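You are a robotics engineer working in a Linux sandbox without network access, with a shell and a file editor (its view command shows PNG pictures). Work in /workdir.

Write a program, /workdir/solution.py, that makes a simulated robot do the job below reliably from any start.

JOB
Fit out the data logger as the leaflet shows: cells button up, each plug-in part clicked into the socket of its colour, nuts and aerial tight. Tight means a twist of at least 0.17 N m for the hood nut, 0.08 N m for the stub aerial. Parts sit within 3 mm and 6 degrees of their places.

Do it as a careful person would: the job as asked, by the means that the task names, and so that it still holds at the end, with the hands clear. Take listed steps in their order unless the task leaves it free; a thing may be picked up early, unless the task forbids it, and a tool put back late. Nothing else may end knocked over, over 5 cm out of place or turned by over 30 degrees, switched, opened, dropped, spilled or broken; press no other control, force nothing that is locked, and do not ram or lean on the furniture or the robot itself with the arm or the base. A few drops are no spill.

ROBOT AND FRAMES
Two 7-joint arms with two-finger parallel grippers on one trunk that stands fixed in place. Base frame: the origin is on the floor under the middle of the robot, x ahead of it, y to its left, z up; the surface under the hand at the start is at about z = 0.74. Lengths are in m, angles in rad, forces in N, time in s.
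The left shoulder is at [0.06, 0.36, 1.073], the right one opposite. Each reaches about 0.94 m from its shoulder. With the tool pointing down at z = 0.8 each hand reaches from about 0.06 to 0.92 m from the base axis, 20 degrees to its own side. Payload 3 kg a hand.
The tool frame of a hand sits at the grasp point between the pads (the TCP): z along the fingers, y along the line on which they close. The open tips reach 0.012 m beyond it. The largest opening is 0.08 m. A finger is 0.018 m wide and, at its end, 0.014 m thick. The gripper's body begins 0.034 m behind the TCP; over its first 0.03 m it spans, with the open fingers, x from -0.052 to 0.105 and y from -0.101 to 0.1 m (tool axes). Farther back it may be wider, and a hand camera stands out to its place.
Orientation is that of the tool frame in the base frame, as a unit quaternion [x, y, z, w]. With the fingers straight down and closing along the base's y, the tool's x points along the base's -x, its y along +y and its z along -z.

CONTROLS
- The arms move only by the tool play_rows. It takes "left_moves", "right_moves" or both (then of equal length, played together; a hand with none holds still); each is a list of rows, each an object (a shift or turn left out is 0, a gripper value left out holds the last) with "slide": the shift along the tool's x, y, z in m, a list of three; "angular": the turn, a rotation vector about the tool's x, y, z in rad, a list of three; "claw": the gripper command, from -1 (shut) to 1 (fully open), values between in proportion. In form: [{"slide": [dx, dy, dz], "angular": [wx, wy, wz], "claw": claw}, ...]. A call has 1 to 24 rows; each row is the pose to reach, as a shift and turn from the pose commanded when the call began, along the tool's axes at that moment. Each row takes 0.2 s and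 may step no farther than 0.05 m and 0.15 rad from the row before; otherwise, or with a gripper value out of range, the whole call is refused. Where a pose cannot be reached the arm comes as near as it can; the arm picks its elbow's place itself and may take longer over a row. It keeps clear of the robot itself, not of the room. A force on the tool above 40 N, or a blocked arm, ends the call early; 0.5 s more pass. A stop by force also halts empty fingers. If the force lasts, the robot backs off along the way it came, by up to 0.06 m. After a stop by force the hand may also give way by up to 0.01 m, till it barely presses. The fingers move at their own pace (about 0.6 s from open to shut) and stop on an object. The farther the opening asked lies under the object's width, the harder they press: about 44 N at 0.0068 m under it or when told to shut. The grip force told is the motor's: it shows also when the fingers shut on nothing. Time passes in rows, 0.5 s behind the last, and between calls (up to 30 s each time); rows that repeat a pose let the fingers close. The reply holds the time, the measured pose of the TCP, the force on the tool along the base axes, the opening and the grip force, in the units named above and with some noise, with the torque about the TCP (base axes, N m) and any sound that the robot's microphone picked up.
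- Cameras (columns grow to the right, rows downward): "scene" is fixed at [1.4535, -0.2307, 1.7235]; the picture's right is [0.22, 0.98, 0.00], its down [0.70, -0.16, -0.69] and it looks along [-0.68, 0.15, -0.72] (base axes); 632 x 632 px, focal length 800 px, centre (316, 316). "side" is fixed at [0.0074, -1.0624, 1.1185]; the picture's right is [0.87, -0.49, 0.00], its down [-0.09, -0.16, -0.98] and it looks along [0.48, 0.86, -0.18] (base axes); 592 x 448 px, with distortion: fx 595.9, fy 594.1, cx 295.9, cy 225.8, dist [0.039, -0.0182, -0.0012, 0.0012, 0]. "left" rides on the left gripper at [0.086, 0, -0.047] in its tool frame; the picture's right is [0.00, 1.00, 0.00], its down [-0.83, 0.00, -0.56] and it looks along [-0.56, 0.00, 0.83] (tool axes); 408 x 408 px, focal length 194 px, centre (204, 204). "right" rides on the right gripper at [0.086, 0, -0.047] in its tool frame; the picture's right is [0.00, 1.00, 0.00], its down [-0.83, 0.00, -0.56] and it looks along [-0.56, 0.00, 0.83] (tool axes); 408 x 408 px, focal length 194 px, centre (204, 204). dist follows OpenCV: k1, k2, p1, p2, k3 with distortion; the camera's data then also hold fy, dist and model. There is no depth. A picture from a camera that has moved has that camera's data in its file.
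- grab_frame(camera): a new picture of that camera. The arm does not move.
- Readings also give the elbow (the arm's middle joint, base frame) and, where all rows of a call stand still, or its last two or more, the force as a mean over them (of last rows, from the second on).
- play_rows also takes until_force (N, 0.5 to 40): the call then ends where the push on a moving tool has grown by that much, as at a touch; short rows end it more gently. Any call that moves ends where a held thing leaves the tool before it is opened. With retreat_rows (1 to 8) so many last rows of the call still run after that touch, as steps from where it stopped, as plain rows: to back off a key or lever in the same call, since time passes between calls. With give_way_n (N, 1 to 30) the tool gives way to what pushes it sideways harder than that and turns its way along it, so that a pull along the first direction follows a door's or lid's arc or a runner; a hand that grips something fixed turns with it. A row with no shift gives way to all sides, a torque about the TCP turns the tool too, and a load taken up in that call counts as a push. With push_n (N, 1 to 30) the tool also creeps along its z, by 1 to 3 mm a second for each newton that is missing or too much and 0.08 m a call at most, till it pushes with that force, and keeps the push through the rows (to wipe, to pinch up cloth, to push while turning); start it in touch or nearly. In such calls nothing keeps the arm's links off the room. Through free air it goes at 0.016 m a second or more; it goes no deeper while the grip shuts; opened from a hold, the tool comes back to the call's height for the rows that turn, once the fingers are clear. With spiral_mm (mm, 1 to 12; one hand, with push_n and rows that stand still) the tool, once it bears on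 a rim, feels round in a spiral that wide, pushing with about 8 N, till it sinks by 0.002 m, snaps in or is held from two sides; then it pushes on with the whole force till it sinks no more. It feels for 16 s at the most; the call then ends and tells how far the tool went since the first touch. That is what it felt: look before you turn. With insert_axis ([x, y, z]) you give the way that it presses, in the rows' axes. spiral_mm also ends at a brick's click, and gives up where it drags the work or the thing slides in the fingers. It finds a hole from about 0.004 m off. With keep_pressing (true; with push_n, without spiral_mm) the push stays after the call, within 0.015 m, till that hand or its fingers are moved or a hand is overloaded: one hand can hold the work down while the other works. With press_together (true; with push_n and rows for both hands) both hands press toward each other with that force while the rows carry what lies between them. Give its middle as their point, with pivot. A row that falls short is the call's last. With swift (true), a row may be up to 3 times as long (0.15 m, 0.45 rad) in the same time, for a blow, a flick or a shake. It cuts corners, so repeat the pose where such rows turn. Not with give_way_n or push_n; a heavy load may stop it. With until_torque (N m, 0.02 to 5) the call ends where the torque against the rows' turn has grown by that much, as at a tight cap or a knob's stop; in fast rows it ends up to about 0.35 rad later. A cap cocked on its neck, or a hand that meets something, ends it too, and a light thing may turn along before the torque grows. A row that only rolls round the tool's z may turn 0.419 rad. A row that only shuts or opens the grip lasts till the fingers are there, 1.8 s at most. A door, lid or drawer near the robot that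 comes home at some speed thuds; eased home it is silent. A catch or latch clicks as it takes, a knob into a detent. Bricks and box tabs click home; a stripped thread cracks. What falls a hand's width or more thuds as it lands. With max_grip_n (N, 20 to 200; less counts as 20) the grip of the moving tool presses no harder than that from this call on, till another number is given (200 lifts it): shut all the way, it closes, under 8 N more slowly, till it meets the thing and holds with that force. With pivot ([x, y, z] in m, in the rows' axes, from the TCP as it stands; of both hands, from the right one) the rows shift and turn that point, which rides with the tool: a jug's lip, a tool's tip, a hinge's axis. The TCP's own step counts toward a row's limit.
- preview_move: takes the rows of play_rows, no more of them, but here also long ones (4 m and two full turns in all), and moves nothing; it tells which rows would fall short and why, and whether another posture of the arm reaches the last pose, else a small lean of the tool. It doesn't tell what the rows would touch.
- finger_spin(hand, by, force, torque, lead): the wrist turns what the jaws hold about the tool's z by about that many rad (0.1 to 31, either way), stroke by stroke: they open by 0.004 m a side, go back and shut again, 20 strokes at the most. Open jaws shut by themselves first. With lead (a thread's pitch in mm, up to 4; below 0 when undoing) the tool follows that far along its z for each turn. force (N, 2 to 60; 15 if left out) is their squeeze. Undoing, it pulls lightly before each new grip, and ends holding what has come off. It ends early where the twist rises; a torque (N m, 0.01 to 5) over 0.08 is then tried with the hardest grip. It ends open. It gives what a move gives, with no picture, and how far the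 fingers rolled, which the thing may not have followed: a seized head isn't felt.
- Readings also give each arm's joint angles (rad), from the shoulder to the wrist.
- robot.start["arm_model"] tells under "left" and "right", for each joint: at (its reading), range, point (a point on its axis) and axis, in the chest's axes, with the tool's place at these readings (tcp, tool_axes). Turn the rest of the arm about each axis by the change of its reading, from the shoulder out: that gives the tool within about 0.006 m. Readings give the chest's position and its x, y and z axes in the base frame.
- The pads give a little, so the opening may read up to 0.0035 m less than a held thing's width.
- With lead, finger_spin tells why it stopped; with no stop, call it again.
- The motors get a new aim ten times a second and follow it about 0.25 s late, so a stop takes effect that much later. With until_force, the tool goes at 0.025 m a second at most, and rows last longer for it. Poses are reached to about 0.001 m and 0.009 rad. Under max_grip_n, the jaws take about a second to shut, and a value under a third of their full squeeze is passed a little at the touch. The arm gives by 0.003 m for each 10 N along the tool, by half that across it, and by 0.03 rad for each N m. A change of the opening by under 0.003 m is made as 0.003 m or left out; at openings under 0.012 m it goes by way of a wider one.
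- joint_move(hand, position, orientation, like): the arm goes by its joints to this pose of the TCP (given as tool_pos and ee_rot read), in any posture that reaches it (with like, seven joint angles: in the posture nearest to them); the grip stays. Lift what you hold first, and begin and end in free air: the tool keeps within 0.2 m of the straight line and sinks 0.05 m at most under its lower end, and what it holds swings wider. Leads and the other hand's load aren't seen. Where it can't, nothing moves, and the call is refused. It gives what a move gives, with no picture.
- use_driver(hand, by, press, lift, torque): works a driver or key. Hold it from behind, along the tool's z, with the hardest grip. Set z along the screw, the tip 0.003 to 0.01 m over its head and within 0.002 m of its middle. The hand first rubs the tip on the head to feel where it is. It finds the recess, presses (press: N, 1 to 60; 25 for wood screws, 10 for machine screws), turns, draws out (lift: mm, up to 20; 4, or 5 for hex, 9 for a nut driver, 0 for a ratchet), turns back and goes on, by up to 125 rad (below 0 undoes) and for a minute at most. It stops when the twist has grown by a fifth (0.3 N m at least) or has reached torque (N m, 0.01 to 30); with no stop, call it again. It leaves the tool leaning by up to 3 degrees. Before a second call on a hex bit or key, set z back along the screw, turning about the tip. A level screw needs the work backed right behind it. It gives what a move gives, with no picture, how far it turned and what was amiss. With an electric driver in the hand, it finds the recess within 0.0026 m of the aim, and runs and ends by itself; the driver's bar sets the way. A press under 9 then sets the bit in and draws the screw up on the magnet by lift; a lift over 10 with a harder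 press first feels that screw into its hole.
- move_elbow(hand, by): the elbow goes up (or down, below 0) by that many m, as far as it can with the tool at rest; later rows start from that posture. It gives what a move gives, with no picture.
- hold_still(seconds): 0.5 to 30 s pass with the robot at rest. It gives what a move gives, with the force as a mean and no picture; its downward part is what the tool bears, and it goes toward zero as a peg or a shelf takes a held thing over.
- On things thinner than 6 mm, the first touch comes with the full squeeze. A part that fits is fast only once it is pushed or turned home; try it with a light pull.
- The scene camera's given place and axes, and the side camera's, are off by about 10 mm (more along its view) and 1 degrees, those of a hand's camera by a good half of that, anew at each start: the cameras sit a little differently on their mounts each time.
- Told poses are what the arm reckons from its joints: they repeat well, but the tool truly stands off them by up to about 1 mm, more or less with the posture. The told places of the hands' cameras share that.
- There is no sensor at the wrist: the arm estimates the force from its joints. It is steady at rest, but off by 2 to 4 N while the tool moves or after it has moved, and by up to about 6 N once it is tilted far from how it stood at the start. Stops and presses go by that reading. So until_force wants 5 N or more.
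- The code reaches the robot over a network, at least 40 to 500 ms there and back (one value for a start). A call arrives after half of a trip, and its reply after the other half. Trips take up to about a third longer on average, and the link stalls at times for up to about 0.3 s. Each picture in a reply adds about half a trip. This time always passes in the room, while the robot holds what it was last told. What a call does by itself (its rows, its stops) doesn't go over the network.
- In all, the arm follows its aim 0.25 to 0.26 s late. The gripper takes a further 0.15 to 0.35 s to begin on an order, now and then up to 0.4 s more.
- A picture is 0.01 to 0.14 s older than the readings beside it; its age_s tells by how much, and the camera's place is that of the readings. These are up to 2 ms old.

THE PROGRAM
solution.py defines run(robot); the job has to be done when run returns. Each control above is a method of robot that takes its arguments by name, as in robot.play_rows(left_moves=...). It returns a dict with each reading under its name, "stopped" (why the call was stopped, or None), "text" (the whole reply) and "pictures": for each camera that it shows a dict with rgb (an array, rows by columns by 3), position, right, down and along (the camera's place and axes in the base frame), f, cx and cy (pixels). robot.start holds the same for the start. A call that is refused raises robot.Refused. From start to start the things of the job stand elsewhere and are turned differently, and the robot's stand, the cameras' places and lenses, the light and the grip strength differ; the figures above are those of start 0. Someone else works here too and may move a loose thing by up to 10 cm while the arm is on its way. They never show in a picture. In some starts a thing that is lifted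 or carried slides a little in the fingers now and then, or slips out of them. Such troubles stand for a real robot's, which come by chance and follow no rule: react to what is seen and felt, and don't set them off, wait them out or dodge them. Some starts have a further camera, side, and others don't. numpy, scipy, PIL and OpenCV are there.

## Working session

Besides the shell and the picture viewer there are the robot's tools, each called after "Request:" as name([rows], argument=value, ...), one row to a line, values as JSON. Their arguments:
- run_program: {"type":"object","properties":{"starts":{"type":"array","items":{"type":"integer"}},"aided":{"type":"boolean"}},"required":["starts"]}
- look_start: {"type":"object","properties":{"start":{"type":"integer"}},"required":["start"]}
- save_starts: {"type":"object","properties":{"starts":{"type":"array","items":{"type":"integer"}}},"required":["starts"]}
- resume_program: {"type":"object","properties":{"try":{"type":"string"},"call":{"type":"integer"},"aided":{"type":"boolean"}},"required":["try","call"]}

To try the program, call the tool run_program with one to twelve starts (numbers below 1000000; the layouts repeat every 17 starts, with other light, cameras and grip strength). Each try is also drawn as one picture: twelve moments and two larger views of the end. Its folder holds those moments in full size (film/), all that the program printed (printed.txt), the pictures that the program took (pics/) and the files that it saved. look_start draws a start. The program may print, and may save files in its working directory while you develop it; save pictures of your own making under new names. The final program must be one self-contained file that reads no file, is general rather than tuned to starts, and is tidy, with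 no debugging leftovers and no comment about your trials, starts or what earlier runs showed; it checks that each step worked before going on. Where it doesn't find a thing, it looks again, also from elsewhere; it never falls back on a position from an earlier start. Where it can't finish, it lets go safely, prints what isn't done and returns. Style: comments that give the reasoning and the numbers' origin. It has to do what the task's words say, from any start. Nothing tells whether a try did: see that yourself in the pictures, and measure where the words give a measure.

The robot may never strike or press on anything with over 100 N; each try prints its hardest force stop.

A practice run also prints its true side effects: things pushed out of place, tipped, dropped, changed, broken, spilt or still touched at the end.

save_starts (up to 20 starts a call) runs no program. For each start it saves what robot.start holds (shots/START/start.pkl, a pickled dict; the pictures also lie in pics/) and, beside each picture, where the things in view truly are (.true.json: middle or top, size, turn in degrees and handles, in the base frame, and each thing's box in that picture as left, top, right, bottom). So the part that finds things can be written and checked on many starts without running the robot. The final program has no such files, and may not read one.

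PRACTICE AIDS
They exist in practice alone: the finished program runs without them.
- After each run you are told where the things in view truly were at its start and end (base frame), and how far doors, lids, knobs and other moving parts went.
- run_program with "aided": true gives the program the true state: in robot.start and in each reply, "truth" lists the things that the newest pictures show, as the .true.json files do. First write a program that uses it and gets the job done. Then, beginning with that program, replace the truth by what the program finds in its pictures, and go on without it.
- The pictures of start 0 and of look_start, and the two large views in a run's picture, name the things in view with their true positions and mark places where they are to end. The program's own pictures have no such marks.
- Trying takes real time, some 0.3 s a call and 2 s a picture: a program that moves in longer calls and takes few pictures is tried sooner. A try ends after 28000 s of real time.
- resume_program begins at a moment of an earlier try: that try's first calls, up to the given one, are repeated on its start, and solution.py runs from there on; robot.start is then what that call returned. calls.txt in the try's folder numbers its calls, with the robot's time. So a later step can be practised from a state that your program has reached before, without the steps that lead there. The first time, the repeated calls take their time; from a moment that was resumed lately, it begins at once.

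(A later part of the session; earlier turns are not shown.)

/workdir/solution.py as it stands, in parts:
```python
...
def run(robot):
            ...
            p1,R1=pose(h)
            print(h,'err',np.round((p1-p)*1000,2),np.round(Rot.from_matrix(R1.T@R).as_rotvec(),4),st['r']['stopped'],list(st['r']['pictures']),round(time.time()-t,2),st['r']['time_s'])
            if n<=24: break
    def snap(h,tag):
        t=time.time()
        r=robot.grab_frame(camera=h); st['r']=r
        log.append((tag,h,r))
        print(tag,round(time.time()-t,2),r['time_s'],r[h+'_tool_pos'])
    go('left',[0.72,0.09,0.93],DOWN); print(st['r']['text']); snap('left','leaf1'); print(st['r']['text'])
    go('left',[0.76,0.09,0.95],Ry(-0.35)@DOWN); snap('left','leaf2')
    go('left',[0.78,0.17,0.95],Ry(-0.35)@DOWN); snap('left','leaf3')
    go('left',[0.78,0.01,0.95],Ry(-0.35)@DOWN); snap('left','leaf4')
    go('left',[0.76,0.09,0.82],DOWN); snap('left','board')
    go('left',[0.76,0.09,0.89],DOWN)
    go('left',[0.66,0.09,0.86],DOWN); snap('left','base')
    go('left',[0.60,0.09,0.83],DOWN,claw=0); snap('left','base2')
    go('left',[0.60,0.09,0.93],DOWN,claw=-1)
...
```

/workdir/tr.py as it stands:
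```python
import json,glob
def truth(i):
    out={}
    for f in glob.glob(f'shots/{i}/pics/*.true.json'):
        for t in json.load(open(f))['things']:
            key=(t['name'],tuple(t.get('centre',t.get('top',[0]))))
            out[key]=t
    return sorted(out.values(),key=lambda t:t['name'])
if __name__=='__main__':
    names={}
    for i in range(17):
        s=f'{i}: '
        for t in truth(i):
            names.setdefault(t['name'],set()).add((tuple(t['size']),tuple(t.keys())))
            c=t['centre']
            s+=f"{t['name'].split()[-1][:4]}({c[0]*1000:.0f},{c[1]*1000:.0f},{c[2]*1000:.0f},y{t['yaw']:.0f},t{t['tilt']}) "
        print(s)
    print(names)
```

```bash
cd /workdir; python3 - <<'E'
s=open('solution.py').read()
s=s.replace("r=robot.grab_frame(camera=h); st['r']=r\n        log.append((tag,h,r))\n        print(tag,round(time.time()-t,2),r['time_s'],r[h+'_tool_pos'])","r=robot.grab_frame(camera=h)\n        log.append((tag,h,r,st['r']))\n        print(tag,round(time.time()-t,2),list(r) if len(log)==1 else '',r['text'] if len(log)==1 else '')")
s=s.replace("print(st['r']['text']); snap('left','leaf1'); print(st['r']['text'])","snap('left','leaf1')")
open('solution.py','w').write(s)
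E
```

```text
(no output)
```

Request:
run_program(starts=[0])

```text
start 0: the program ran to its end; ended at 37 s after 37 calls; force stops 0; side effects: none; picture: runs/003_start0/film.png
truly, at the start (base frame, m): lithium cell middle [0.758, -0.058, 0.775], turned -147.0 degrees; lithium cell middle [0.636, -0.075, 0.775], turned 53.0 degrees; lithium cell middle [0.842, -0.219, 0.753], turned -106.0 degrees; lithium cell middle [0.82, -0.239, 0.765], turned 60.0 degrees; desiccant canister middle [0.718, -0.266, 0.768], turned 144.0 degrees; circuit board middle [0.757, 0.09, 0.768], turned -90.0 degrees; logger hood middle [0.645, 0.355, 0.797], turned 0.0 degrees; terminal plug middle [0.504, -0.233, 0.756], turned -149.0 degrees; terminal plug middle [0.563, -0.091, 0.756], turned 73.0 degrees; terminal plug middle [0.472, -0.103, 0.749], turned 100.0 degrees; terminal plug middle [0.518, -0.137, 0.756], turned 14.0 degrees; blade fuse middle [0.422, -0.151, 0.746], turned 101.0 degrees; memory module middle [0.589, -0.264, 0.756], turned -16.0 degrees; radio module middle [0.642, -0.252, 0.756], turned 122.0 degrees; hood nut middle [0.628, -0.123, 0.76], turned -1.0 degrees; hood nut middle [0.66, -0.165, 0.76], turned 41.0 degrees
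truly, at the end (base frame, m): lithium cell middle [0.758, -0.058, 0.775], turned -147.0 degrees; lithium cell middle [0.636, -0.075, 0.775], turned 53.0 degrees; lithium cell middle [0.842, -0.219, 0.753], turned -106.0 degrees; lithium cell middle [0.82, -0.239, 0.765], turned 60.0 degrees; desiccant canister middle [0.718, -0.266, 0.768], turned 144.0 degrees; circuit board middle [0.757, 0.09, 0.768], turned -90.0 degrees; logger hood middle [0.645, 0.355, 0.797], turned 0.0 degrees; terminal plug middle [0.504, -0.233, 0.756], turned -149.0 degrees; terminal plug middle [0.563, -0.091, 0.756], turned 73.0 degrees; terminal plug middle [0.472, -0.103, 0.749], turned 100.0 degrees; terminal plug middle [0.518, -0.137, 0.756], turned 14.0 degrees; blade fuse middle [0.422, -0.151, 0.746], turned 101.0 degrees; memory module middle [0.589, -0.264, 0.756], turned -16.0 degrees; radio module middle [0.642, -0.252, 0.756], turned 122.0 degrees; hood nut middle [0.628, -0.123, 0.76], turned -1.0 degrees; hood nut middle [0.66, -0.165, 0.76], turned 41.0 degrees
/workdir/runs/003_start0 ['.link', 'solution.py', 'printed.txt', 'pics']
left err [-0.1 -0.1  0.2] [ 0.    -0.004  0.004] None [] 1.28 1.8
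leaf1 0.52 ['stopped', 'text', 'taken', 'pictures'] taken
left err [-0.5 -0.3  0.1] [ 0.0016  0.0059 -0.0023] None [] 0.95 3.5
leaf2 0.43  
left err [ 0.8 -0.3 -0.1] [-0.0066 -0.0042 -0.0029] None [] 0.8 4.9
leaf3 0.49  
left err [ 0.4  0.4 -1.2] [ 0.0086 -0.0003  0.0025] None [] 1.16 6.7
leaf4 0.44  
left err [ 0.  -2.6  0.9] [-0.002  0.004 -0.004] None [] 1.0 8.5
board 0.39  
left err [ 0.3  2.  -1.4] [-0.004  0.002 -0.004] None [] 0.74 9.9
left err [-0.4 -0.3  1. ] [-0.002 -0.004  0.006] None [] 0.81 11.3
base 0.53  
left err [0.4 0.3 0.4] [0.006 0.    0.   ] None [] 0.86 12.7
base2 0.41  
left err [-0.7  0.3 -0.1] [-0.006  0.    -0.002] None [] 0.97 14.3
left err [1.  0.  0.6] [ 0.     0.002 -0.004] None [] 1.35 16.4
hood 0.5  
left err [-0.5 -0.2  0.2] [ 0.004 -0.006  0.006] None [] 0.98 18.3
hood2 0.44  
left err [-0.5  0.1 -0.9] [ 0.006  0.006 -0.004] None [] 1.08 20.3
right err [ 0.3 -0.5  0.9] [-0.002  0.     0.002] None [] 1.51 23.0
parts 0.53  
right err [ 0.3  1.5 -1.1] [-0.002  0.     0.004] None [] 1.36 25.6
parts2 0.43  
right err [0.4 0.2 0.3] [ 0.004  0.002 -0.008] None [] 0.76 27.0
blue 0.4  
right err [-0.3 -0.4  0. ] [0.    0.002 0.006] None [] 0.88 28.6
red 0.51  
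right err [1.1 0.2 0. ] [-0.006 -0.004 -0.01 ] None [] 0.92 30.2
fuse 0.54  
right err [-0.1  2.2 -0.5] [ 0.006 -0.002  0.008] None [] 1.67 33.2
mem 0.45  
right err [ 0.6 -1.1  0.5] [ 0.002  0.004 -0.004] None [] 1.19 35.5
right err [-0.9  0.5 -0.6] [ 0.    -0.004 -0.002] None [] 1.02 36.8
nuts 0.43  
right hand would fall short: row 1 (row 1: the arm is stretched; short by 0.145 m and 0.0 rad; no clear posture reaches the last pose from here)
```

```bash
cd /workdir; cat > vw.py <<'E'
import pickle,cv2,numpy as np,sys
def sheet(ims,cols,name,scale=2,flip=True):
    out=[]
    for tag,im in ims:
        im=cv2.resize(im[:,:,::-1],None,fx=scale,fy=scale,interpolation=cv2.INTER_CUBIC)
        if flip: im=im[::-1,::-1]
        im=im.copy(); cv2.putText(im,str(tag),(5,20),0,0.6,(0,255,255),2); out.append(im)
    while len(out)%cols: out.append(out[0]*0)
    cv2.imwrite(name,np.vstack([np.hstack(out[i:i+cols]) for i in range(0,len(out),cols)]))
E
python3 -c "
from vw import *
log=pickle.load(open('runs/003_start0/log.pkl','rb'))
d={t:r['pictures'][h]['rgb'] for t,h,r,s in log}
print(log[0][2]['pictures']['left'].keys())
sheet([(k,d[k]) for k in ['leaf3','leaf4']],2,'v/a.png',2.4)
sheet([(k,d[k]) for k in ['board','base','base2','hood2']],2,'v/b.png',2.2)
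sheet([(k,d[k]) for k in ['blue','red','fuse','mem']],2,'v/c.png',2.2)
"; ls runs/003_start0; cat runs/003_start0/calls.txt | head -5
```

```text
dict_keys(['position', 'right', 'down', 'along', 'f', 'cx', 'cy', 'age_s', 'rgb'])
calls.txt
film
film.png
log.pkl
pics
printed.txt
solution.py
1 1.8 s play_rows
2 2.0 s grab_frame
3 3.5 s play_rows
4 3.7 s grab_frame
5 4.9 s play_rows
```

View /workdir/v/a.png

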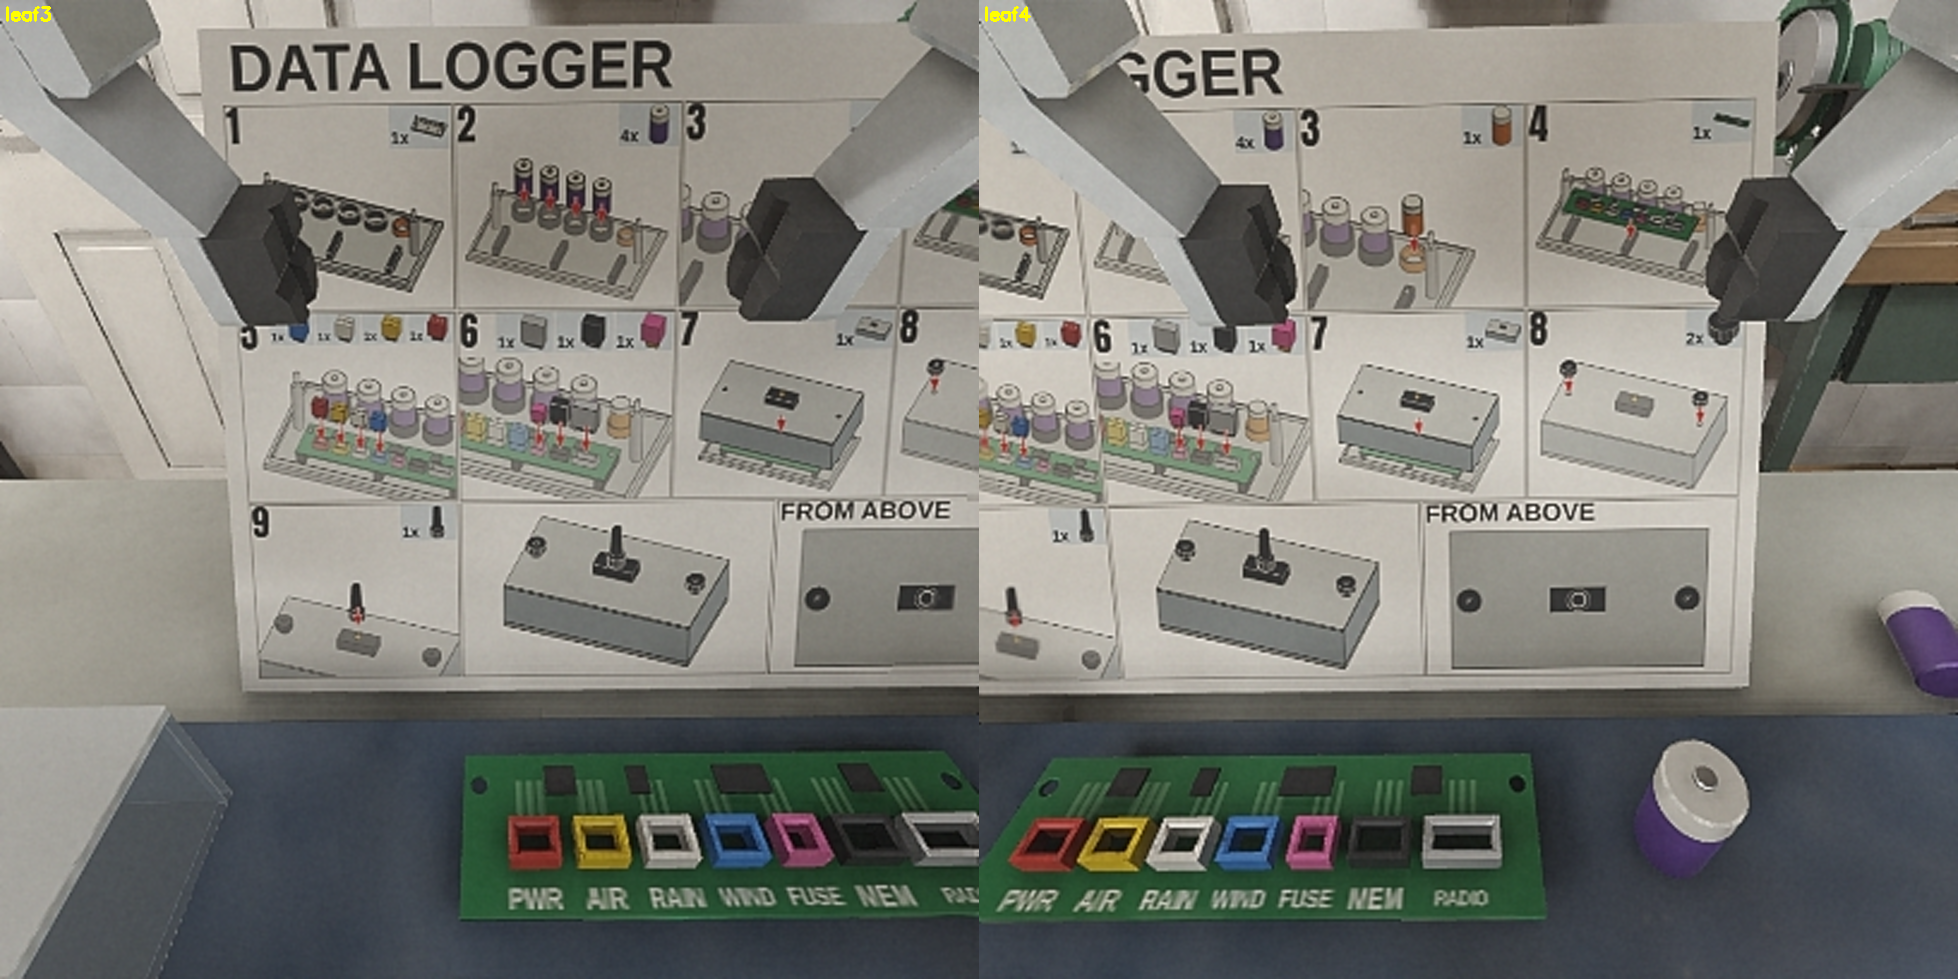

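View /workdir/v/b.png

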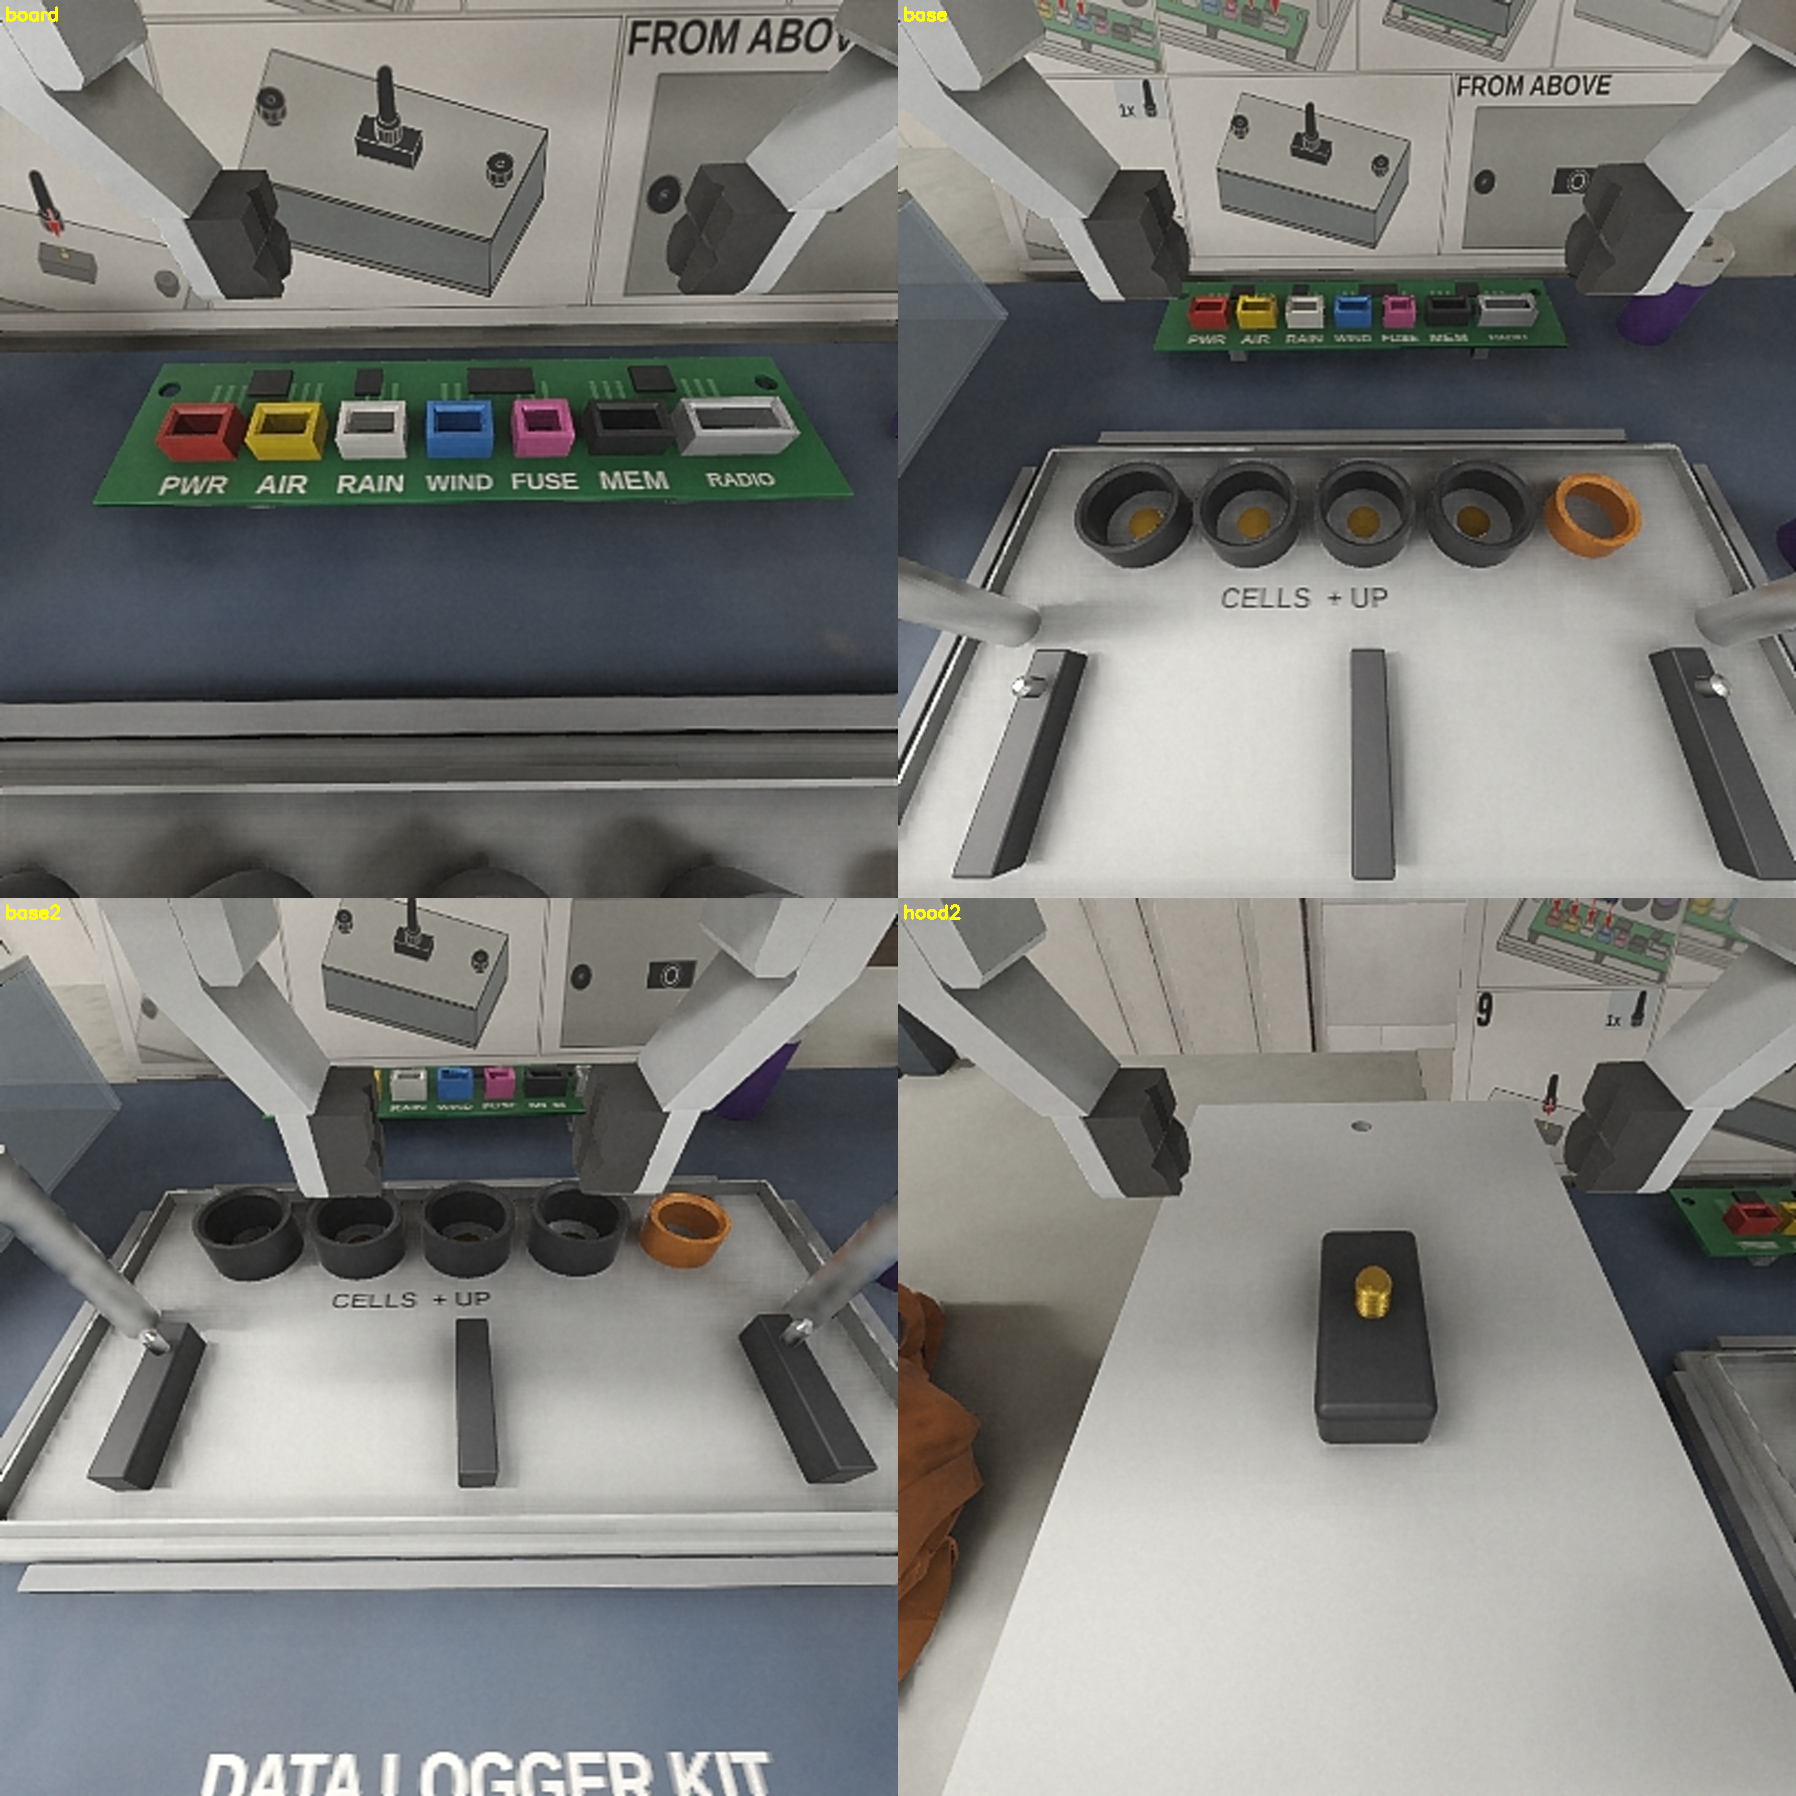

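View /workdir/v/c.png

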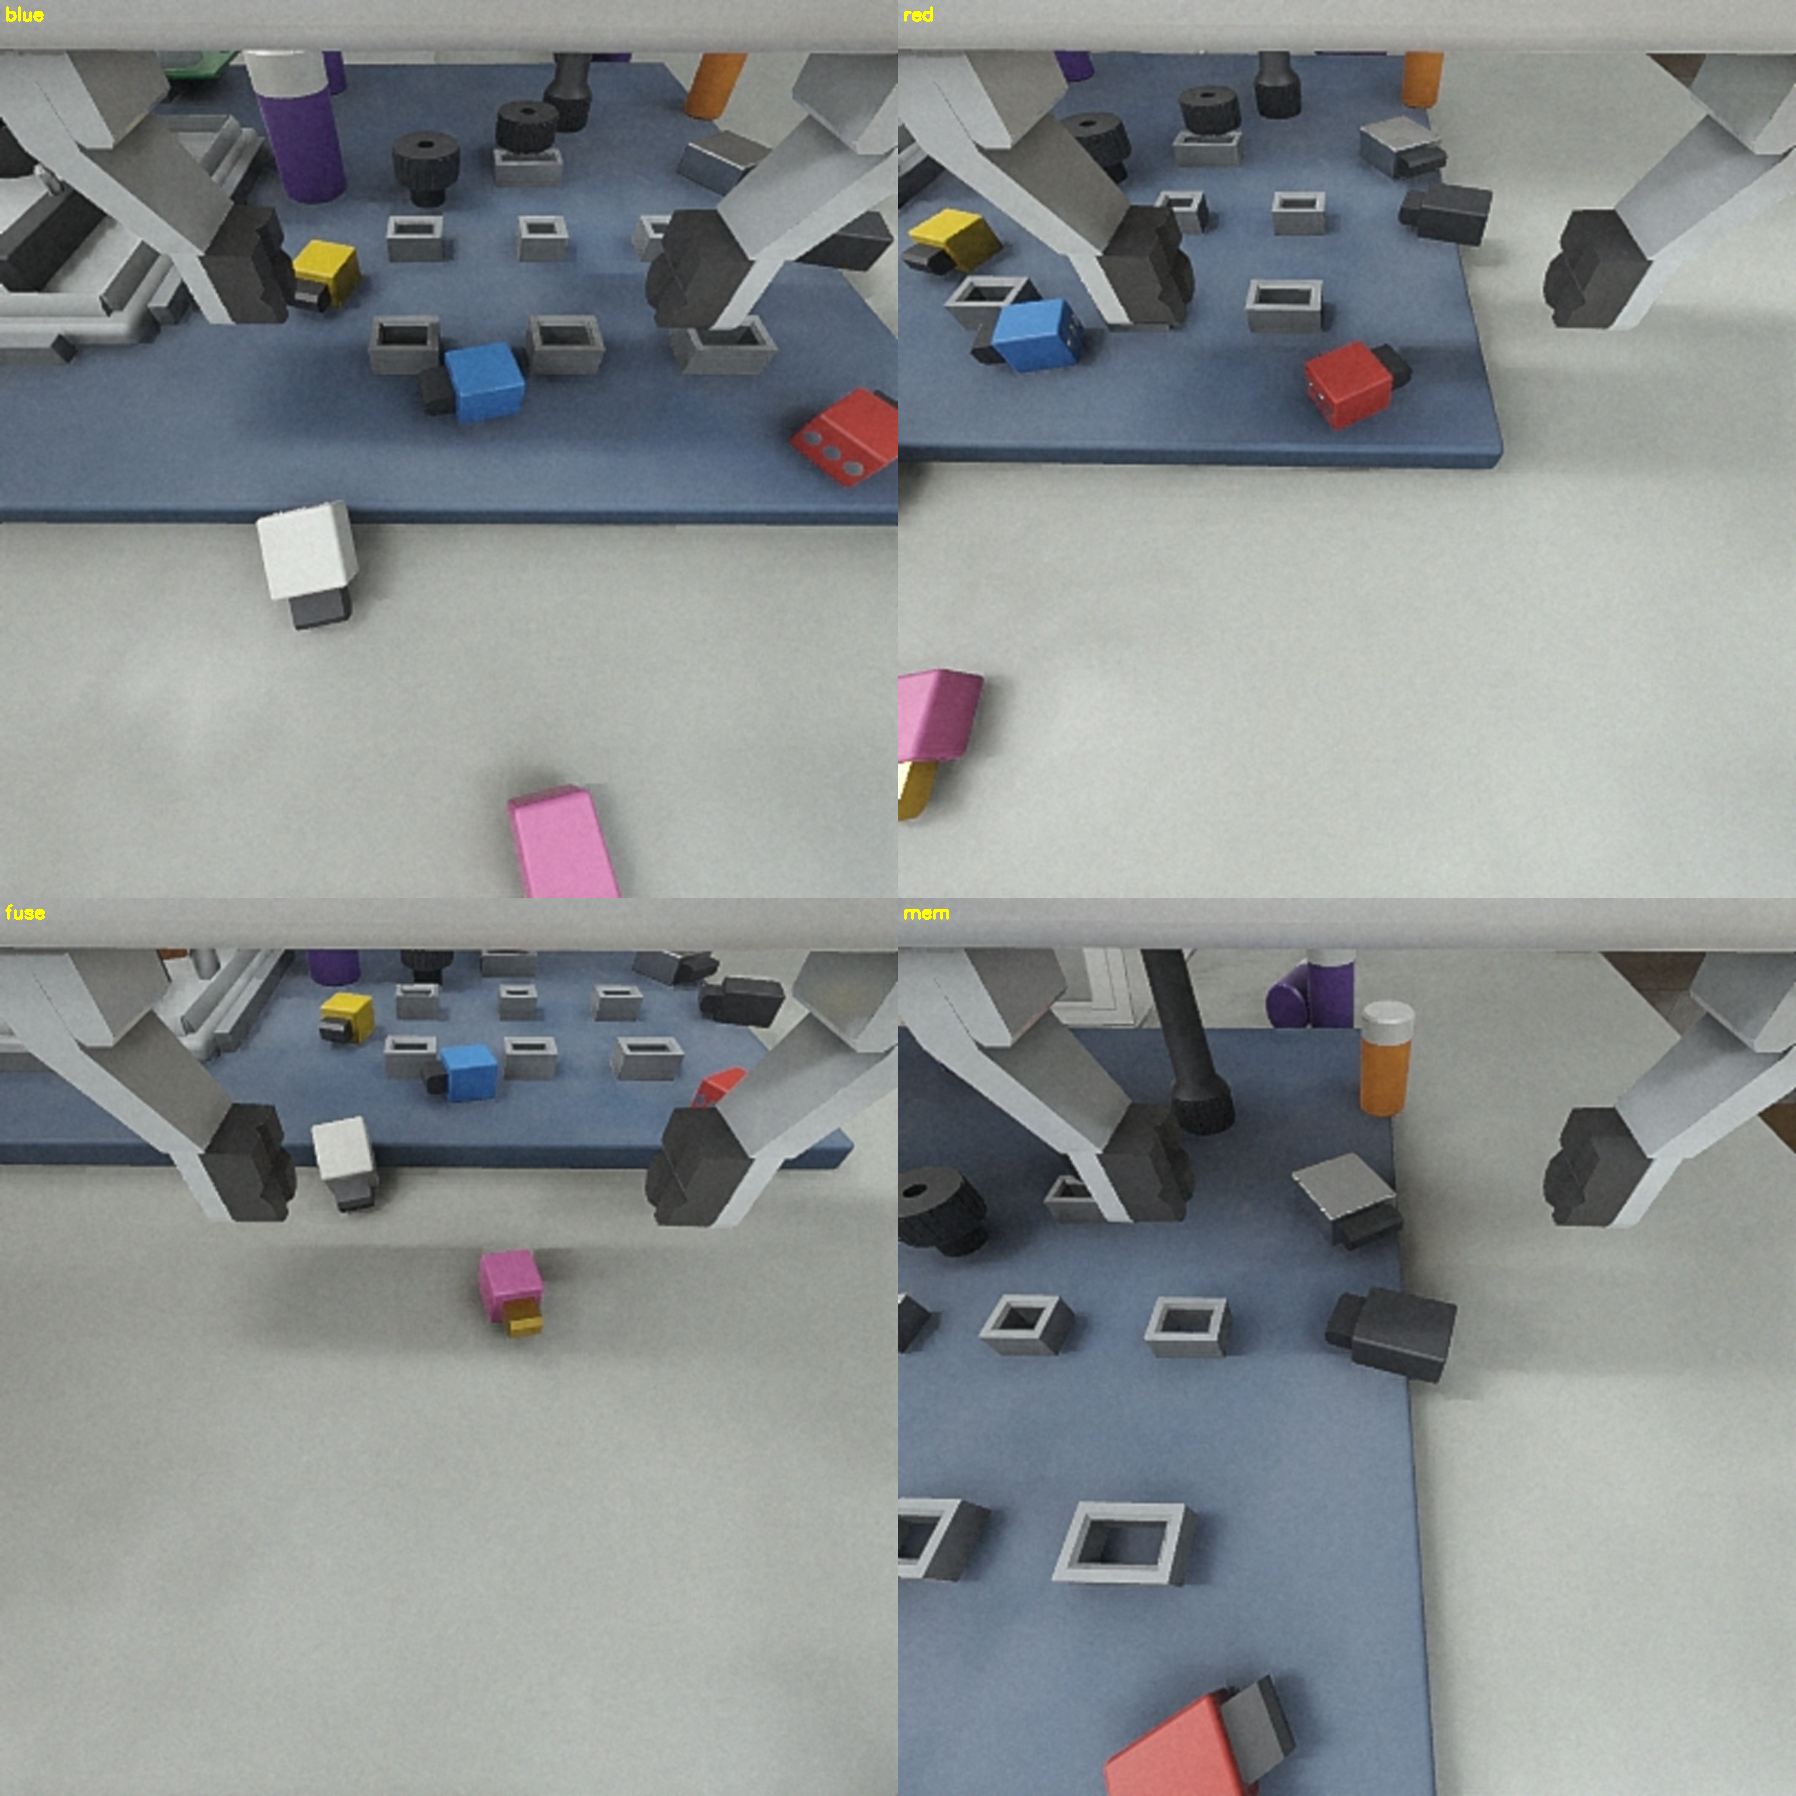

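```bash
cd /workdir
cat > kin.py <<'E'
import numpy as np
from scipy.spatial.transform import Rotation as Rot
def skew(w): return np.array([[0,-w[2],w[1]],[w[2],0,-w[0]],[-w[1],w[0],0.]])
def rotv(w):
    w=np.asarray(w,float); a=np.linalg.norm(w)
    if a<1e-12: return np.eye(3)
    K=skew(w/a); return np.eye(3)+np.sin(a)*K+(1-np.cos(a))*K@K
def logR(R): return Rot.from_matrix(R).as_rotvec()
def Rx(a): return rotv([a,0,0])
def Ry(a): return rotv([0,a,0])
def Rz(a): return rotv([0,0,a])
DOWN=np.diag([-1.,1,-1])
def T(p=(0,0,0),R=None):
    M=np.eye(4); M[:3,3]=p
    if R is not None: M[:3,:3]=R
    return M
def inv(M): return T(-M[:3,:3].T@M[:3,3],M[:3,:3].T)
class Chain:
    def __init__(s,start,h):
        m=start['arm_model'][h]; c=np.array(start['chest position'])
        s.at=np.array(m['at']); s.lo,s.hi=np.array(m['range']).T
        s.pt=np.array(m['point'])+c; s.ax=np.array(m['axis']); s.ax/=np.linalg.norm(s.ax,axis=1)[:,None]
        s.M=T(np.array(m['tcp'])+c,Rot.from_matrix(np.array(m['tool_axes']).T).as_matrix())
    def fk(s,q,jac=False):
        R=np.eye(3);p=np.zeros(3);A=[];P=[]
        for i in range(7):
            A.append(R@s.ax[i]);P.append(R@s.pt[i]+p)
            Ri=rotv(s.ax[i]*(q[i]-s.at[i]))
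            p=p+R@(s.pt[i]-Ri@s.pt[i]);R=R@Ri
        M=T(p,R)@s.M
        if not jac: return M
        A=np.array(A);P=np.array(P)
        return M,np.vstack([np.cross(A,M[:3,3]-P).T,A.T]),P
E
python3 -c "
from kin import *
import pickle
s=pickle.load(open('shots/0/start.pkl','rb'))
log=pickle.load(open('runs/003_start0/log.pkl','rb'))
for t,h,r,st in log:
    c=Chain(s,h); M=c.fk(np.array(st[h+'_joint angles']))
    p=r['pictures'][h]
    R=Rot.from_quat(st[h+'_ee_rot']).as_matrix()
    C=np.array([p['right'],p['down'],p['along']]).T
    print(t,np.round((M[:3,3]-st[h+'_tool_pos'])*1000,1),np.round(logR(M[:3,:3].T@R),4),np.round(R.T@(p['position']-np.array(st[h+'_tool_pos'])),4),np.round((R.T@C)[:,2],4),st[h+'_joint angles'],p['f'])
"
```

```text
leaf1 [-0.2 -0.2 -0.5] [ 0.0004 -0.0008 -0.0008] [ 0.0876  0.0001 -0.0466] [-0.5651 -0.0013  0.825 ] [0.346, 0.654, 0.054, 1.484, -0.037, 1.009, 0.412] 194.5
leaf2 [-0.3 -0.8 -0.3] [-0.0018  0.0007 -0.0003] [ 0.0869  0.0002 -0.0476] [-0.5634 -0.0012  0.8262] [0.421, 0.599, -0.044, 1.632, -0.195, 0.588, 0.531] 194.5
leaf3 [-0.4 -0.3 -0.6] [-0.0015 -0.0005  0.0001] [ 0.0876  0.0007 -0.0477] [-0.5633  0.0016  0.8262] [0.281, 0.583, -0.017, 1.662, -0.136, 0.565, 0.367] 194.5
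leaf4 [-0.2 -0.4  0.6] [-0.0004  0.0005 -0.0015] [ 0.0877 -0.0004 -0.0483] [-0.5635 -0.0054  0.8261] [0.508, 0.78, -0.045, 1.314, -0.199, 0.749, 0.609] 194.5
board [ 0.7 -0.4  1.2] [-0.0006  0.0013 -0.0009] [ 0.0866  0.0023 -0.0465] [-5.602e-01 -3.000e-04  8.284e-01] [0.332, 0.949, 0.056, 1.258, -0.056, 0.93, 0.393] 194.5
base [-0.  -0.6 -0.1] [-0.0006  0.002  -0.0007] [ 0.0869  0.0001 -0.0477] [-5.616e-01 -4.000e-04  8.274e-01] [0.36, 0.595, 0.07, 1.785, -0.052, 0.764, 0.461] 194.5
base2 [0.4 0.2 0.3] [-0.0002  0.0002 -0.0001] [ 0.0871  0.0004 -0.0476] [-0.5631 -0.0016  0.8264] [0.393, 0.524, 0.07, 2.009, -0.07, 0.613, 0.511] 194.5
hood [-0.1 -0.6 -0.4] [-0.0019 -0.0012  0.0006] [ 0.0882  0.0003 -0.0477] [-0.5633  0.0015  0.8262] [0.052, 0.328, -0.045, 2.014, 0.023, 0.799, -0.01] 194.5
hood2 [-0.7  0.2 -1.3] [-0.0004 -0.001  -0.0014] [ 0.0875  0.0005 -0.047 ] [-0.5636 -0.002   0.826 ] [0.052, 0.435, -0.044, 2.032, 0.024, 0.682, -0.002] 194.5
parts [0.5 0.  0.5] [ 0.0019  0.002  -0.0005] [ 0.0864 -0.     -0.0468] [-5.633e-01 -3.000e-04  8.263e-01] [0.161, 0.368, 0.14, 1.895, -0.066, 0.881, 0.332] 194.5
parts2 [-0.6 -0.1 -0.7] [ 0.001  -0.001  -0.0023] [ 0.0864 -0.0001 -0.0471] [-5.632e-01 -3.000e-04  8.264e-01] [0.234, 0.393, 0.14, 2.257, -0.113, 0.499, 0.461] 194.5
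blue [-0.2 -0.5  0.1] [-0.001   0.      0.0014] [ 0.0865 -0.001  -0.0473] [-0.5622  0.0024  0.827 ] [0.304, 0.436, 0.127, 2.339, -0.143, 0.37, 0.559] 194.5
red [ 0.3 -0.3  0.2] [ 0.001  -0.0002 -0.0015] [ 0.0859 -0.0002 -0.0474] [-0.5615 -0.0036  0.8274] [0.141, 0.351, 0.112, 2.505, -0.134, 0.288, 0.37] 194.5
fuse [-0.5  0.8  0.3] [0.0021 0.0019 0.0031] [ 0.0873 -0.0004 -0.0471] [-0.5614  0.003   0.8276] [0.4, 0.335, 0.105, 2.59, -0.166, 0.225, 0.668] 194.5
mem [-0.2 -0.5 -0.1] [-0.0025  0.0005  0.002 ] [ 0.0862 -0.0002 -0.0471] [-0.5638 -0.001   0.826 ] [0.068, 0.482, 0.108, 2.208, -0.105, 0.457, 0.248] 194.5
nuts [ 1.3 -0.2  0.3] [-0.0002  0.0019 -0.001 ] [ 0.0863 -0.0007 -0.047 ] [-5.648e-01 -5.000e-04  8.252e-01] [0.18, 0.62, 0.124, 1.78, -0.105, 0.75, 0.361] 194.5
```

```bash
cd /workdir; cat > dev.py <<'E'
import numpy as np, pickle, time
from kin import *
class Dev:
    def __init__(s,robot):
        s.robot=robot; s.r=robot.start; s.log=[]
        s.cmd={h:s.pose(h) for h in('left','right')}
    def pose(s,h):
        return T(s.r[h+'_tool_pos'],Rot.from_quat(s.r[h+'_ee_rot']).as_matrix())
    def err(s,h,M):
        P=s.pose(h); return np.round((P[:3,3]-M[:3,3])*1000,1),np.round(logR(P[:3,:3]@M[:3,:3].T)*1000,0)
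    def go(s,h,M,claw=None,step=0.045,rot=0.14,hold=0,quiet=False,**kw):
        while True:
            D=inv(s.cmd[h])@M; d=D[:3,3]; w=logR(D[:3,:3])
            n=int(max(np.linalg.norm(d)/step,np.linalg.norm(w)/rot))+1
            m=min(n,24-hold)
            rows=[dict(slide=list(d*k/n),angular=list(w*k/n)) for k in list(range(1,m+1))+[m]*hold]
            if claw is not None:
                for r in rows: r['claw']=claw
            s.r=s.robot.play_rows(**{h+'_moves':rows},**kw)
            s.cmd[h]=s.cmd[h]@T(d*m/n,rotv(w*m/n))
            if s.r['stopped'] or kw.get('push_n'):
                s.cmd[h]=s.pose(h); print('STOP',s.r['stopped']); break
            if m==n: break
        if not quiet: s.say(h,M)
    def say(s,h,M=None,tag=''):
        print(tag,h,'t',s.r['time_s'],'p',s.r[h+'_tool_pos'],'err',*(s.err(h,M) if M is not None else ''),'F',s.r[h+'_contact_force'],'w',s.r[h+'_width'],s.r[h+'_gripper_force'],s.extra())
    def extra(s):
        return [l for l in s.r['text'].split('\n') if not l.startswith(('left','right','chest','time_s'))]
    def wait(s,t=0.5): s.r=s.robot.hold_still(seconds=t)
    def grip(s,h,w,**kw):
        s.r=s.robot.play_rows(**{h+'_moves':[dict(claw=max(-1,min(1,w/0.04-1)))]},**kw)
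    def snap(s,h,tag,wait=0.5):
        if wait: s.wait(wait)
        r=s.robot.grab_frame(camera=h)
        s.log.append((tag,h,r,s.r)); return r
    def save(s): pickle.dump(s.log,open('log.pkl','wb'))
    def jm(s,h,M,like=None):
        kw={} if like is None else dict(like=[float(v) for v in like])
        s.r=s.robot.joint_move(hand=h,position=M[:3,3].tolist(),orientation=Rot.from_matrix(M[:3,:3]).as_quat().tolist(),**kw)
        s.cmd[h]=M.copy(); s.say(h,M,'jm')
E
cat > solution.py <<'E'
import sys; sys.path.insert(0,'/workdir')
from dev import *
def run(robot):
    d=Dev(robot)
    def P(x,y,z,yaw=0,pitch=0,roll=0): return T([x,y,z],Rx(roll)@Rz(yaw)@Ry(pitch)@DOWN)
    M=P(0.62,0.09,0.92)
    d.go('left',M)
    for i in range(4): d.wait(0.5); d.say('left',M)
    for dx in (0.0005,0.001,0.0015,0.002):
        M2=P(0.62+dx,0.09,0.92); d.go('left',M2); d.wait(0.5); d.say('left',M2)
    k=0
    for a in [(0.62,0.09,0.92,0,0),(0.68,0.09,0.90,0,0.3),(0.70,0.17,0.90,0,0.3),(0.70,0.01,0.90,0,0.3),(0.76,0.09,0.9,0,0.2),(0.64,0.09,0.90,0.8,0),(0.64,0.09,0.90,1.57,0),(0.64,0.0,0.90,1.57,0),(0.64,0.09,0.90,0.3,-0.3),(0.64,0.09,0.90,-0.8,0),(0.64,0.09,0.90,-1.5,0),(0.64,0.2,0.90,-1.5,0),(0.54,0.09,0.85,0,-0.3),(0.56,0.09,0.95,0,0),(0.64,0.35,0.98,0,0.2),(0.66,0.35,0.9,-1.5,0),(0.66,0.25,0.93,0,0),(0.5,0.35,0.9,0,-0.2)]:
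        M=P(*a); d.go('left',M); d.snap('left',f'L{k}',1.0); d.say('left',M); k+=1
    d.go('left',P(0.45,0.25,0.98))
    for w in (0.04,0.012,0):
        d.grip('left',w); d.snap('left',f'Lw{w}'); d.say('left')
    d.grip('left',0.08)
    k=0
    for a in [(0.66,-0.18,0.93,0,0),(0.6,-0.18,0.88,0,0.3),(0.7,-0.18,0.88,0,0.3),(0.6,-0.16,0.87,1.0,0),(0.6,-0.16,0.87,1.57,0),(0.6,-0.2,0.87,-1,0),(0.6,-0.2,0.87,-1.57,0),(0.62,0.0,0.92,0,0),(0.5,-0.16,0.85,0,0.2),(0.5,-0.16,0.81,0.7,0.),(0.5,-0.16,0.81,-0.7,0.),(0.46,-0.25,0.81,-0.0,0.),(0.62,-0.26,0.85,0.5,0.)]:
        M=P(*a); d.go('right',M); d.snap('right',f'R{k}',1.0); d.say('right',M); k+=1
    d.go('right',P(0.45,-0.25,0.98))
    for w in (0.04,0.012,0):
        d.grip('right',w); d.snap('right',f'Rw{w}'); d.say('right')
    d.grip('right',0.08)
    d.go('left',P(0.42,0.12,0.92,0,0,-np.pi/4))
    d.go('right',P(0.42,-0.15,0.92,np.pi/2,0,np.pi/4))
    d.snap('left','V0l'); d.snap('right','V0r'); d.snap('side','V0s'); d.snap('scene','V0sc')
    print(d.r['text'])
    d.grip('left',0.03); d.grip('right',0.012)
    ML=P(0.42,0.0,0.88,0,0,-np.pi/4); MR=P(0.42,0,0.88,np.pi/2,0,np.pi/4)
    MR[:3,3]=ML[:3,3]+0.026*ML[:3,2]
    d.go('right',MR)
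    for b in (0.08,0.05,0.03,0.015,0.0):
        d.go('left',ML@T([0,0,-b]),step=0.01); d.snap('left',f'V{b}l'); d.snap('right',f'V{b}r'); d.say('right',MR)
    d.snap('side','V1s'); d.snap('scene','V1sc')
    print(d.r['text'])
    d.go('left',ML@T([0,0,-0.1]))
    d.save()
E
```

```text
(no output)
```

Request:
run_program(starts=[0], aided=true)

```text
start 0: the program ran to its end; ended at 208 s after 171 calls; force stops 0; side effects: none; picture: runs/004_start0/film.png
truly, at the start (base frame, m): lithium cell middle [0.758, -0.058, 0.775], turned -147.0 degrees; lithium cell middle [0.636, -0.075, 0.775], turned 53.0 degrees; lithium cell middle [0.842, -0.219, 0.753], turned -106.0 degrees; lithium cell middle [0.82, -0.239, 0.765], turned 60.0 degrees; desiccant canister middle [0.718, -0.266, 0.768], turned 144.0 degrees; circuit board middle [0.757, 0.09, 0.768], turned -90.0 degrees; logger hood middle [0.645, 0.355, 0.797], turned 0.0 degrees; terminal plug middle [0.504, -0.233, 0.756], turned -149.0 degrees; terminal plug middle [0.563, -0.091, 0.756], turned 73.0 degrees; terminal plug middle [0.472, -0.103, 0.749], turned 100.0 degrees; terminal plug middle [0.518, -0.137, 0.756], turned 14.0 degrees; blade fuse middle [0.422, -0.151, 0.746], turned 101.0 degrees; memory module middle [0.589, -0.264, 0.756], turned -16.0 degrees; radio module middle [0.642, -0.252, 0.756], turned 122.0 degrees; hood nut middle [0.628, -0.123, 0.76], turned -1.0 degrees; hood nut middle [0.66, -0.165, 0.76], turned 41.0 degrees
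truly, at the end (base frame, m): lithium cell middle [0.758, -0.058, 0.775], turned -147.0 degrees; lithium cell middle [0.636, -0.075, 0.775], turned 53.0 degrees; lithium cell middle [0.842, -0.219, 0.753], turned -106.0 degrees; lithium cell middle [0.82, -0.239, 0.765], turned 60.0 degrees; desiccant canister middle [0.718, -0.266, 0.768], turned 144.0 degrees; circuit board middle [0.757, 0.09, 0.768], turned -90.0 degrees; logger hood middle [0.645, 0.355, 0.797], turned 0.0 degrees; terminal plug middle [0.504, -0.233, 0.756], turned -149.0 degrees; terminal plug middle [0.563, -0.091, 0.756], turned 73.0 degrees; terminal plug middle [0.472, -0.103, 0.749], turned 100.0 degrees; terminal plug middle [0.518, -0.137, 0.756], turned 14.0 degrees; blade fuse middle [0.422, -0.151, 0.746], turned 101.0 degrees; memory module middle [0.589, -0.264, 0.756], turned -16.0 degrees; radio module middle [0.642, -0.252, 0.756], turned 122.0 degrees; hood nut middle [0.628, -0.123, 0.76], turned -1.0 degrees; hood nut middle [0.66, -0.165, 0.76], turned 41.0 degrees
9, -0.9]
right_mean force: [2.0, -0.87, -0.95]
right_wrist_torque: [0.2, 0.08, 0.33]
right_width: 0.08
right_gripper_force: 0.0
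right_joint angles: [0.881, -0.133, -0.531, 2.716, 1.3, 0.691, -2.335]
right_elbow: [0.111, -0.364, 1.396]
chest position: [-0.0, 0.0, 1.073]
chest axes: [[1.0, 0.0, 0.0], [0.0, 1.0, 0.0], [0.0, 0.0, 1.0]]
 right t 180.4 p [0.4197, -0.0183, 0.8616] err [-0.3  0.1 -0. ] [-2.  3. -0.] F [-0.4, -4.4, -2.8] w 0.0122 0.1 []
 left t 182.5 p [0.4193, 0.0566, 0.9362] err [-0.7  0.  -0.4] [ 1.  3. -3.] F [-1.4, -0.9, 0.1] w 0.0301 0.1 []
 right t 185.2 p [0.4199, -0.0186, 0.8618] err [-0.1 -0.2  0.2] [-0.  2. -1.] F [0.1, -3.3, -2.0] w 0.0122 0.1 []
 left t 187.1 p [0.4198, 0.0348, 0.9153] err [-0.2 -0.6 -0.1] [ 1.  3. -3.] F [-0.7, -0.5, 0.4] w 0.0301 0.1 []
 right t 189.8 p [0.4199, -0.0186, 0.8618] err [-0.1 -0.2  0.2] [-0.  2. -1.] F [-0.1, -3.4, -2.0] w 0.0122 0.0 []
 left t 191.4 p [0.42, 0.0212, 0.901] err [ 0.  -0.  -0.2] [ 1.  3. -3.] F [0.0, -2.3, 1.3] w 0.0301 0.1 []
 right t 194.2 p [0.4199, -0.0186, 0.8618] err [-0.1 -0.2  0.2] [-0.  2. -1.] F [0.1, -3.3, -2.0] w 0.0122 0.0 []
 left t 195.9 p [0.42, 0.0104, 0.8911] err [ 0.  -0.2  0.5] [ 1.  3. -3.] F [-1.2, -1.9, 0.5] w 0.0301 0.0 []
 right t 198.6 p [0.4199, -0.0185, 0.8618] err [-0.1 -0.1  0.2] [-0.  2. -1.] F [0.2, -3.5, -1.9] w 0.0122 0.0 []
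 left t 200.0 p [0.4204, -0.0, 0.88] err [ 0.4 -0.   0. ] [ 1.  3. -3.] F [-0.3, -2.3, 0.8] w 0.0301 0.2 []
 right t 202.8 p [0.4199, -0.0186, 0.8618] err [-0.1 -0.2  0.2] [-0.  2. -1.] F [0.3, -3.4, -1.9] w 0.0122 0.0 []
time_s: 205.9
left_tool_pos: [0.4204, 0.0001, 0.8802]
left_ee_rot: [0.001, 0.924, -0.382, -0.002]
left_contact_force: [-0.3, -2.3, 0.8]
left_mean force: [-0.24, -2.33, 0.77]
left_wrist_torque: [0.28, -0.05, 0.11]
left_width: 0.0301
left_gripper_force: 0.0
left_joint angles: [0.887, 0.187, -0.178, 2.454, 1.693, 0.599, -0.815]
left_elbow: [0.1589, 0.2622, 1.3681]
right_tool_pos: [0.4199, -0.0186, 0.8618]
right_ee_rot: [-0.653, 0.654, 0.271, 0.27]
right_contact_force: [0.3, -3.5, -1.9]
right_mean force: [0.29, -3.47, -1.9]
right_wrist_torque: [0.5, 0.02, -0.03]
right_width: 0.0122
right_gripper_force: 0.0
right_joint angles: [1.016, 0.223, -0.347, 2.475, 1.744, 0.658, -2.457]
right_elbow: [0.1599, -0.2511, 1.3641]
chest position: [-0.0, 0.0, 1.073]
chest axes: [[1.0, 0.0, 0.0], [0.0, 1.0, 0.0], [0.0, 0.0, 1.0]]
 left t 207.5 p [0.42, 0.0706, 0.9504] err [ 0.  -0.1 -0.3] [ 1.  1. -3.] F [-0.3, -2.0, 0.5] w 0.0301 0.0 []
```

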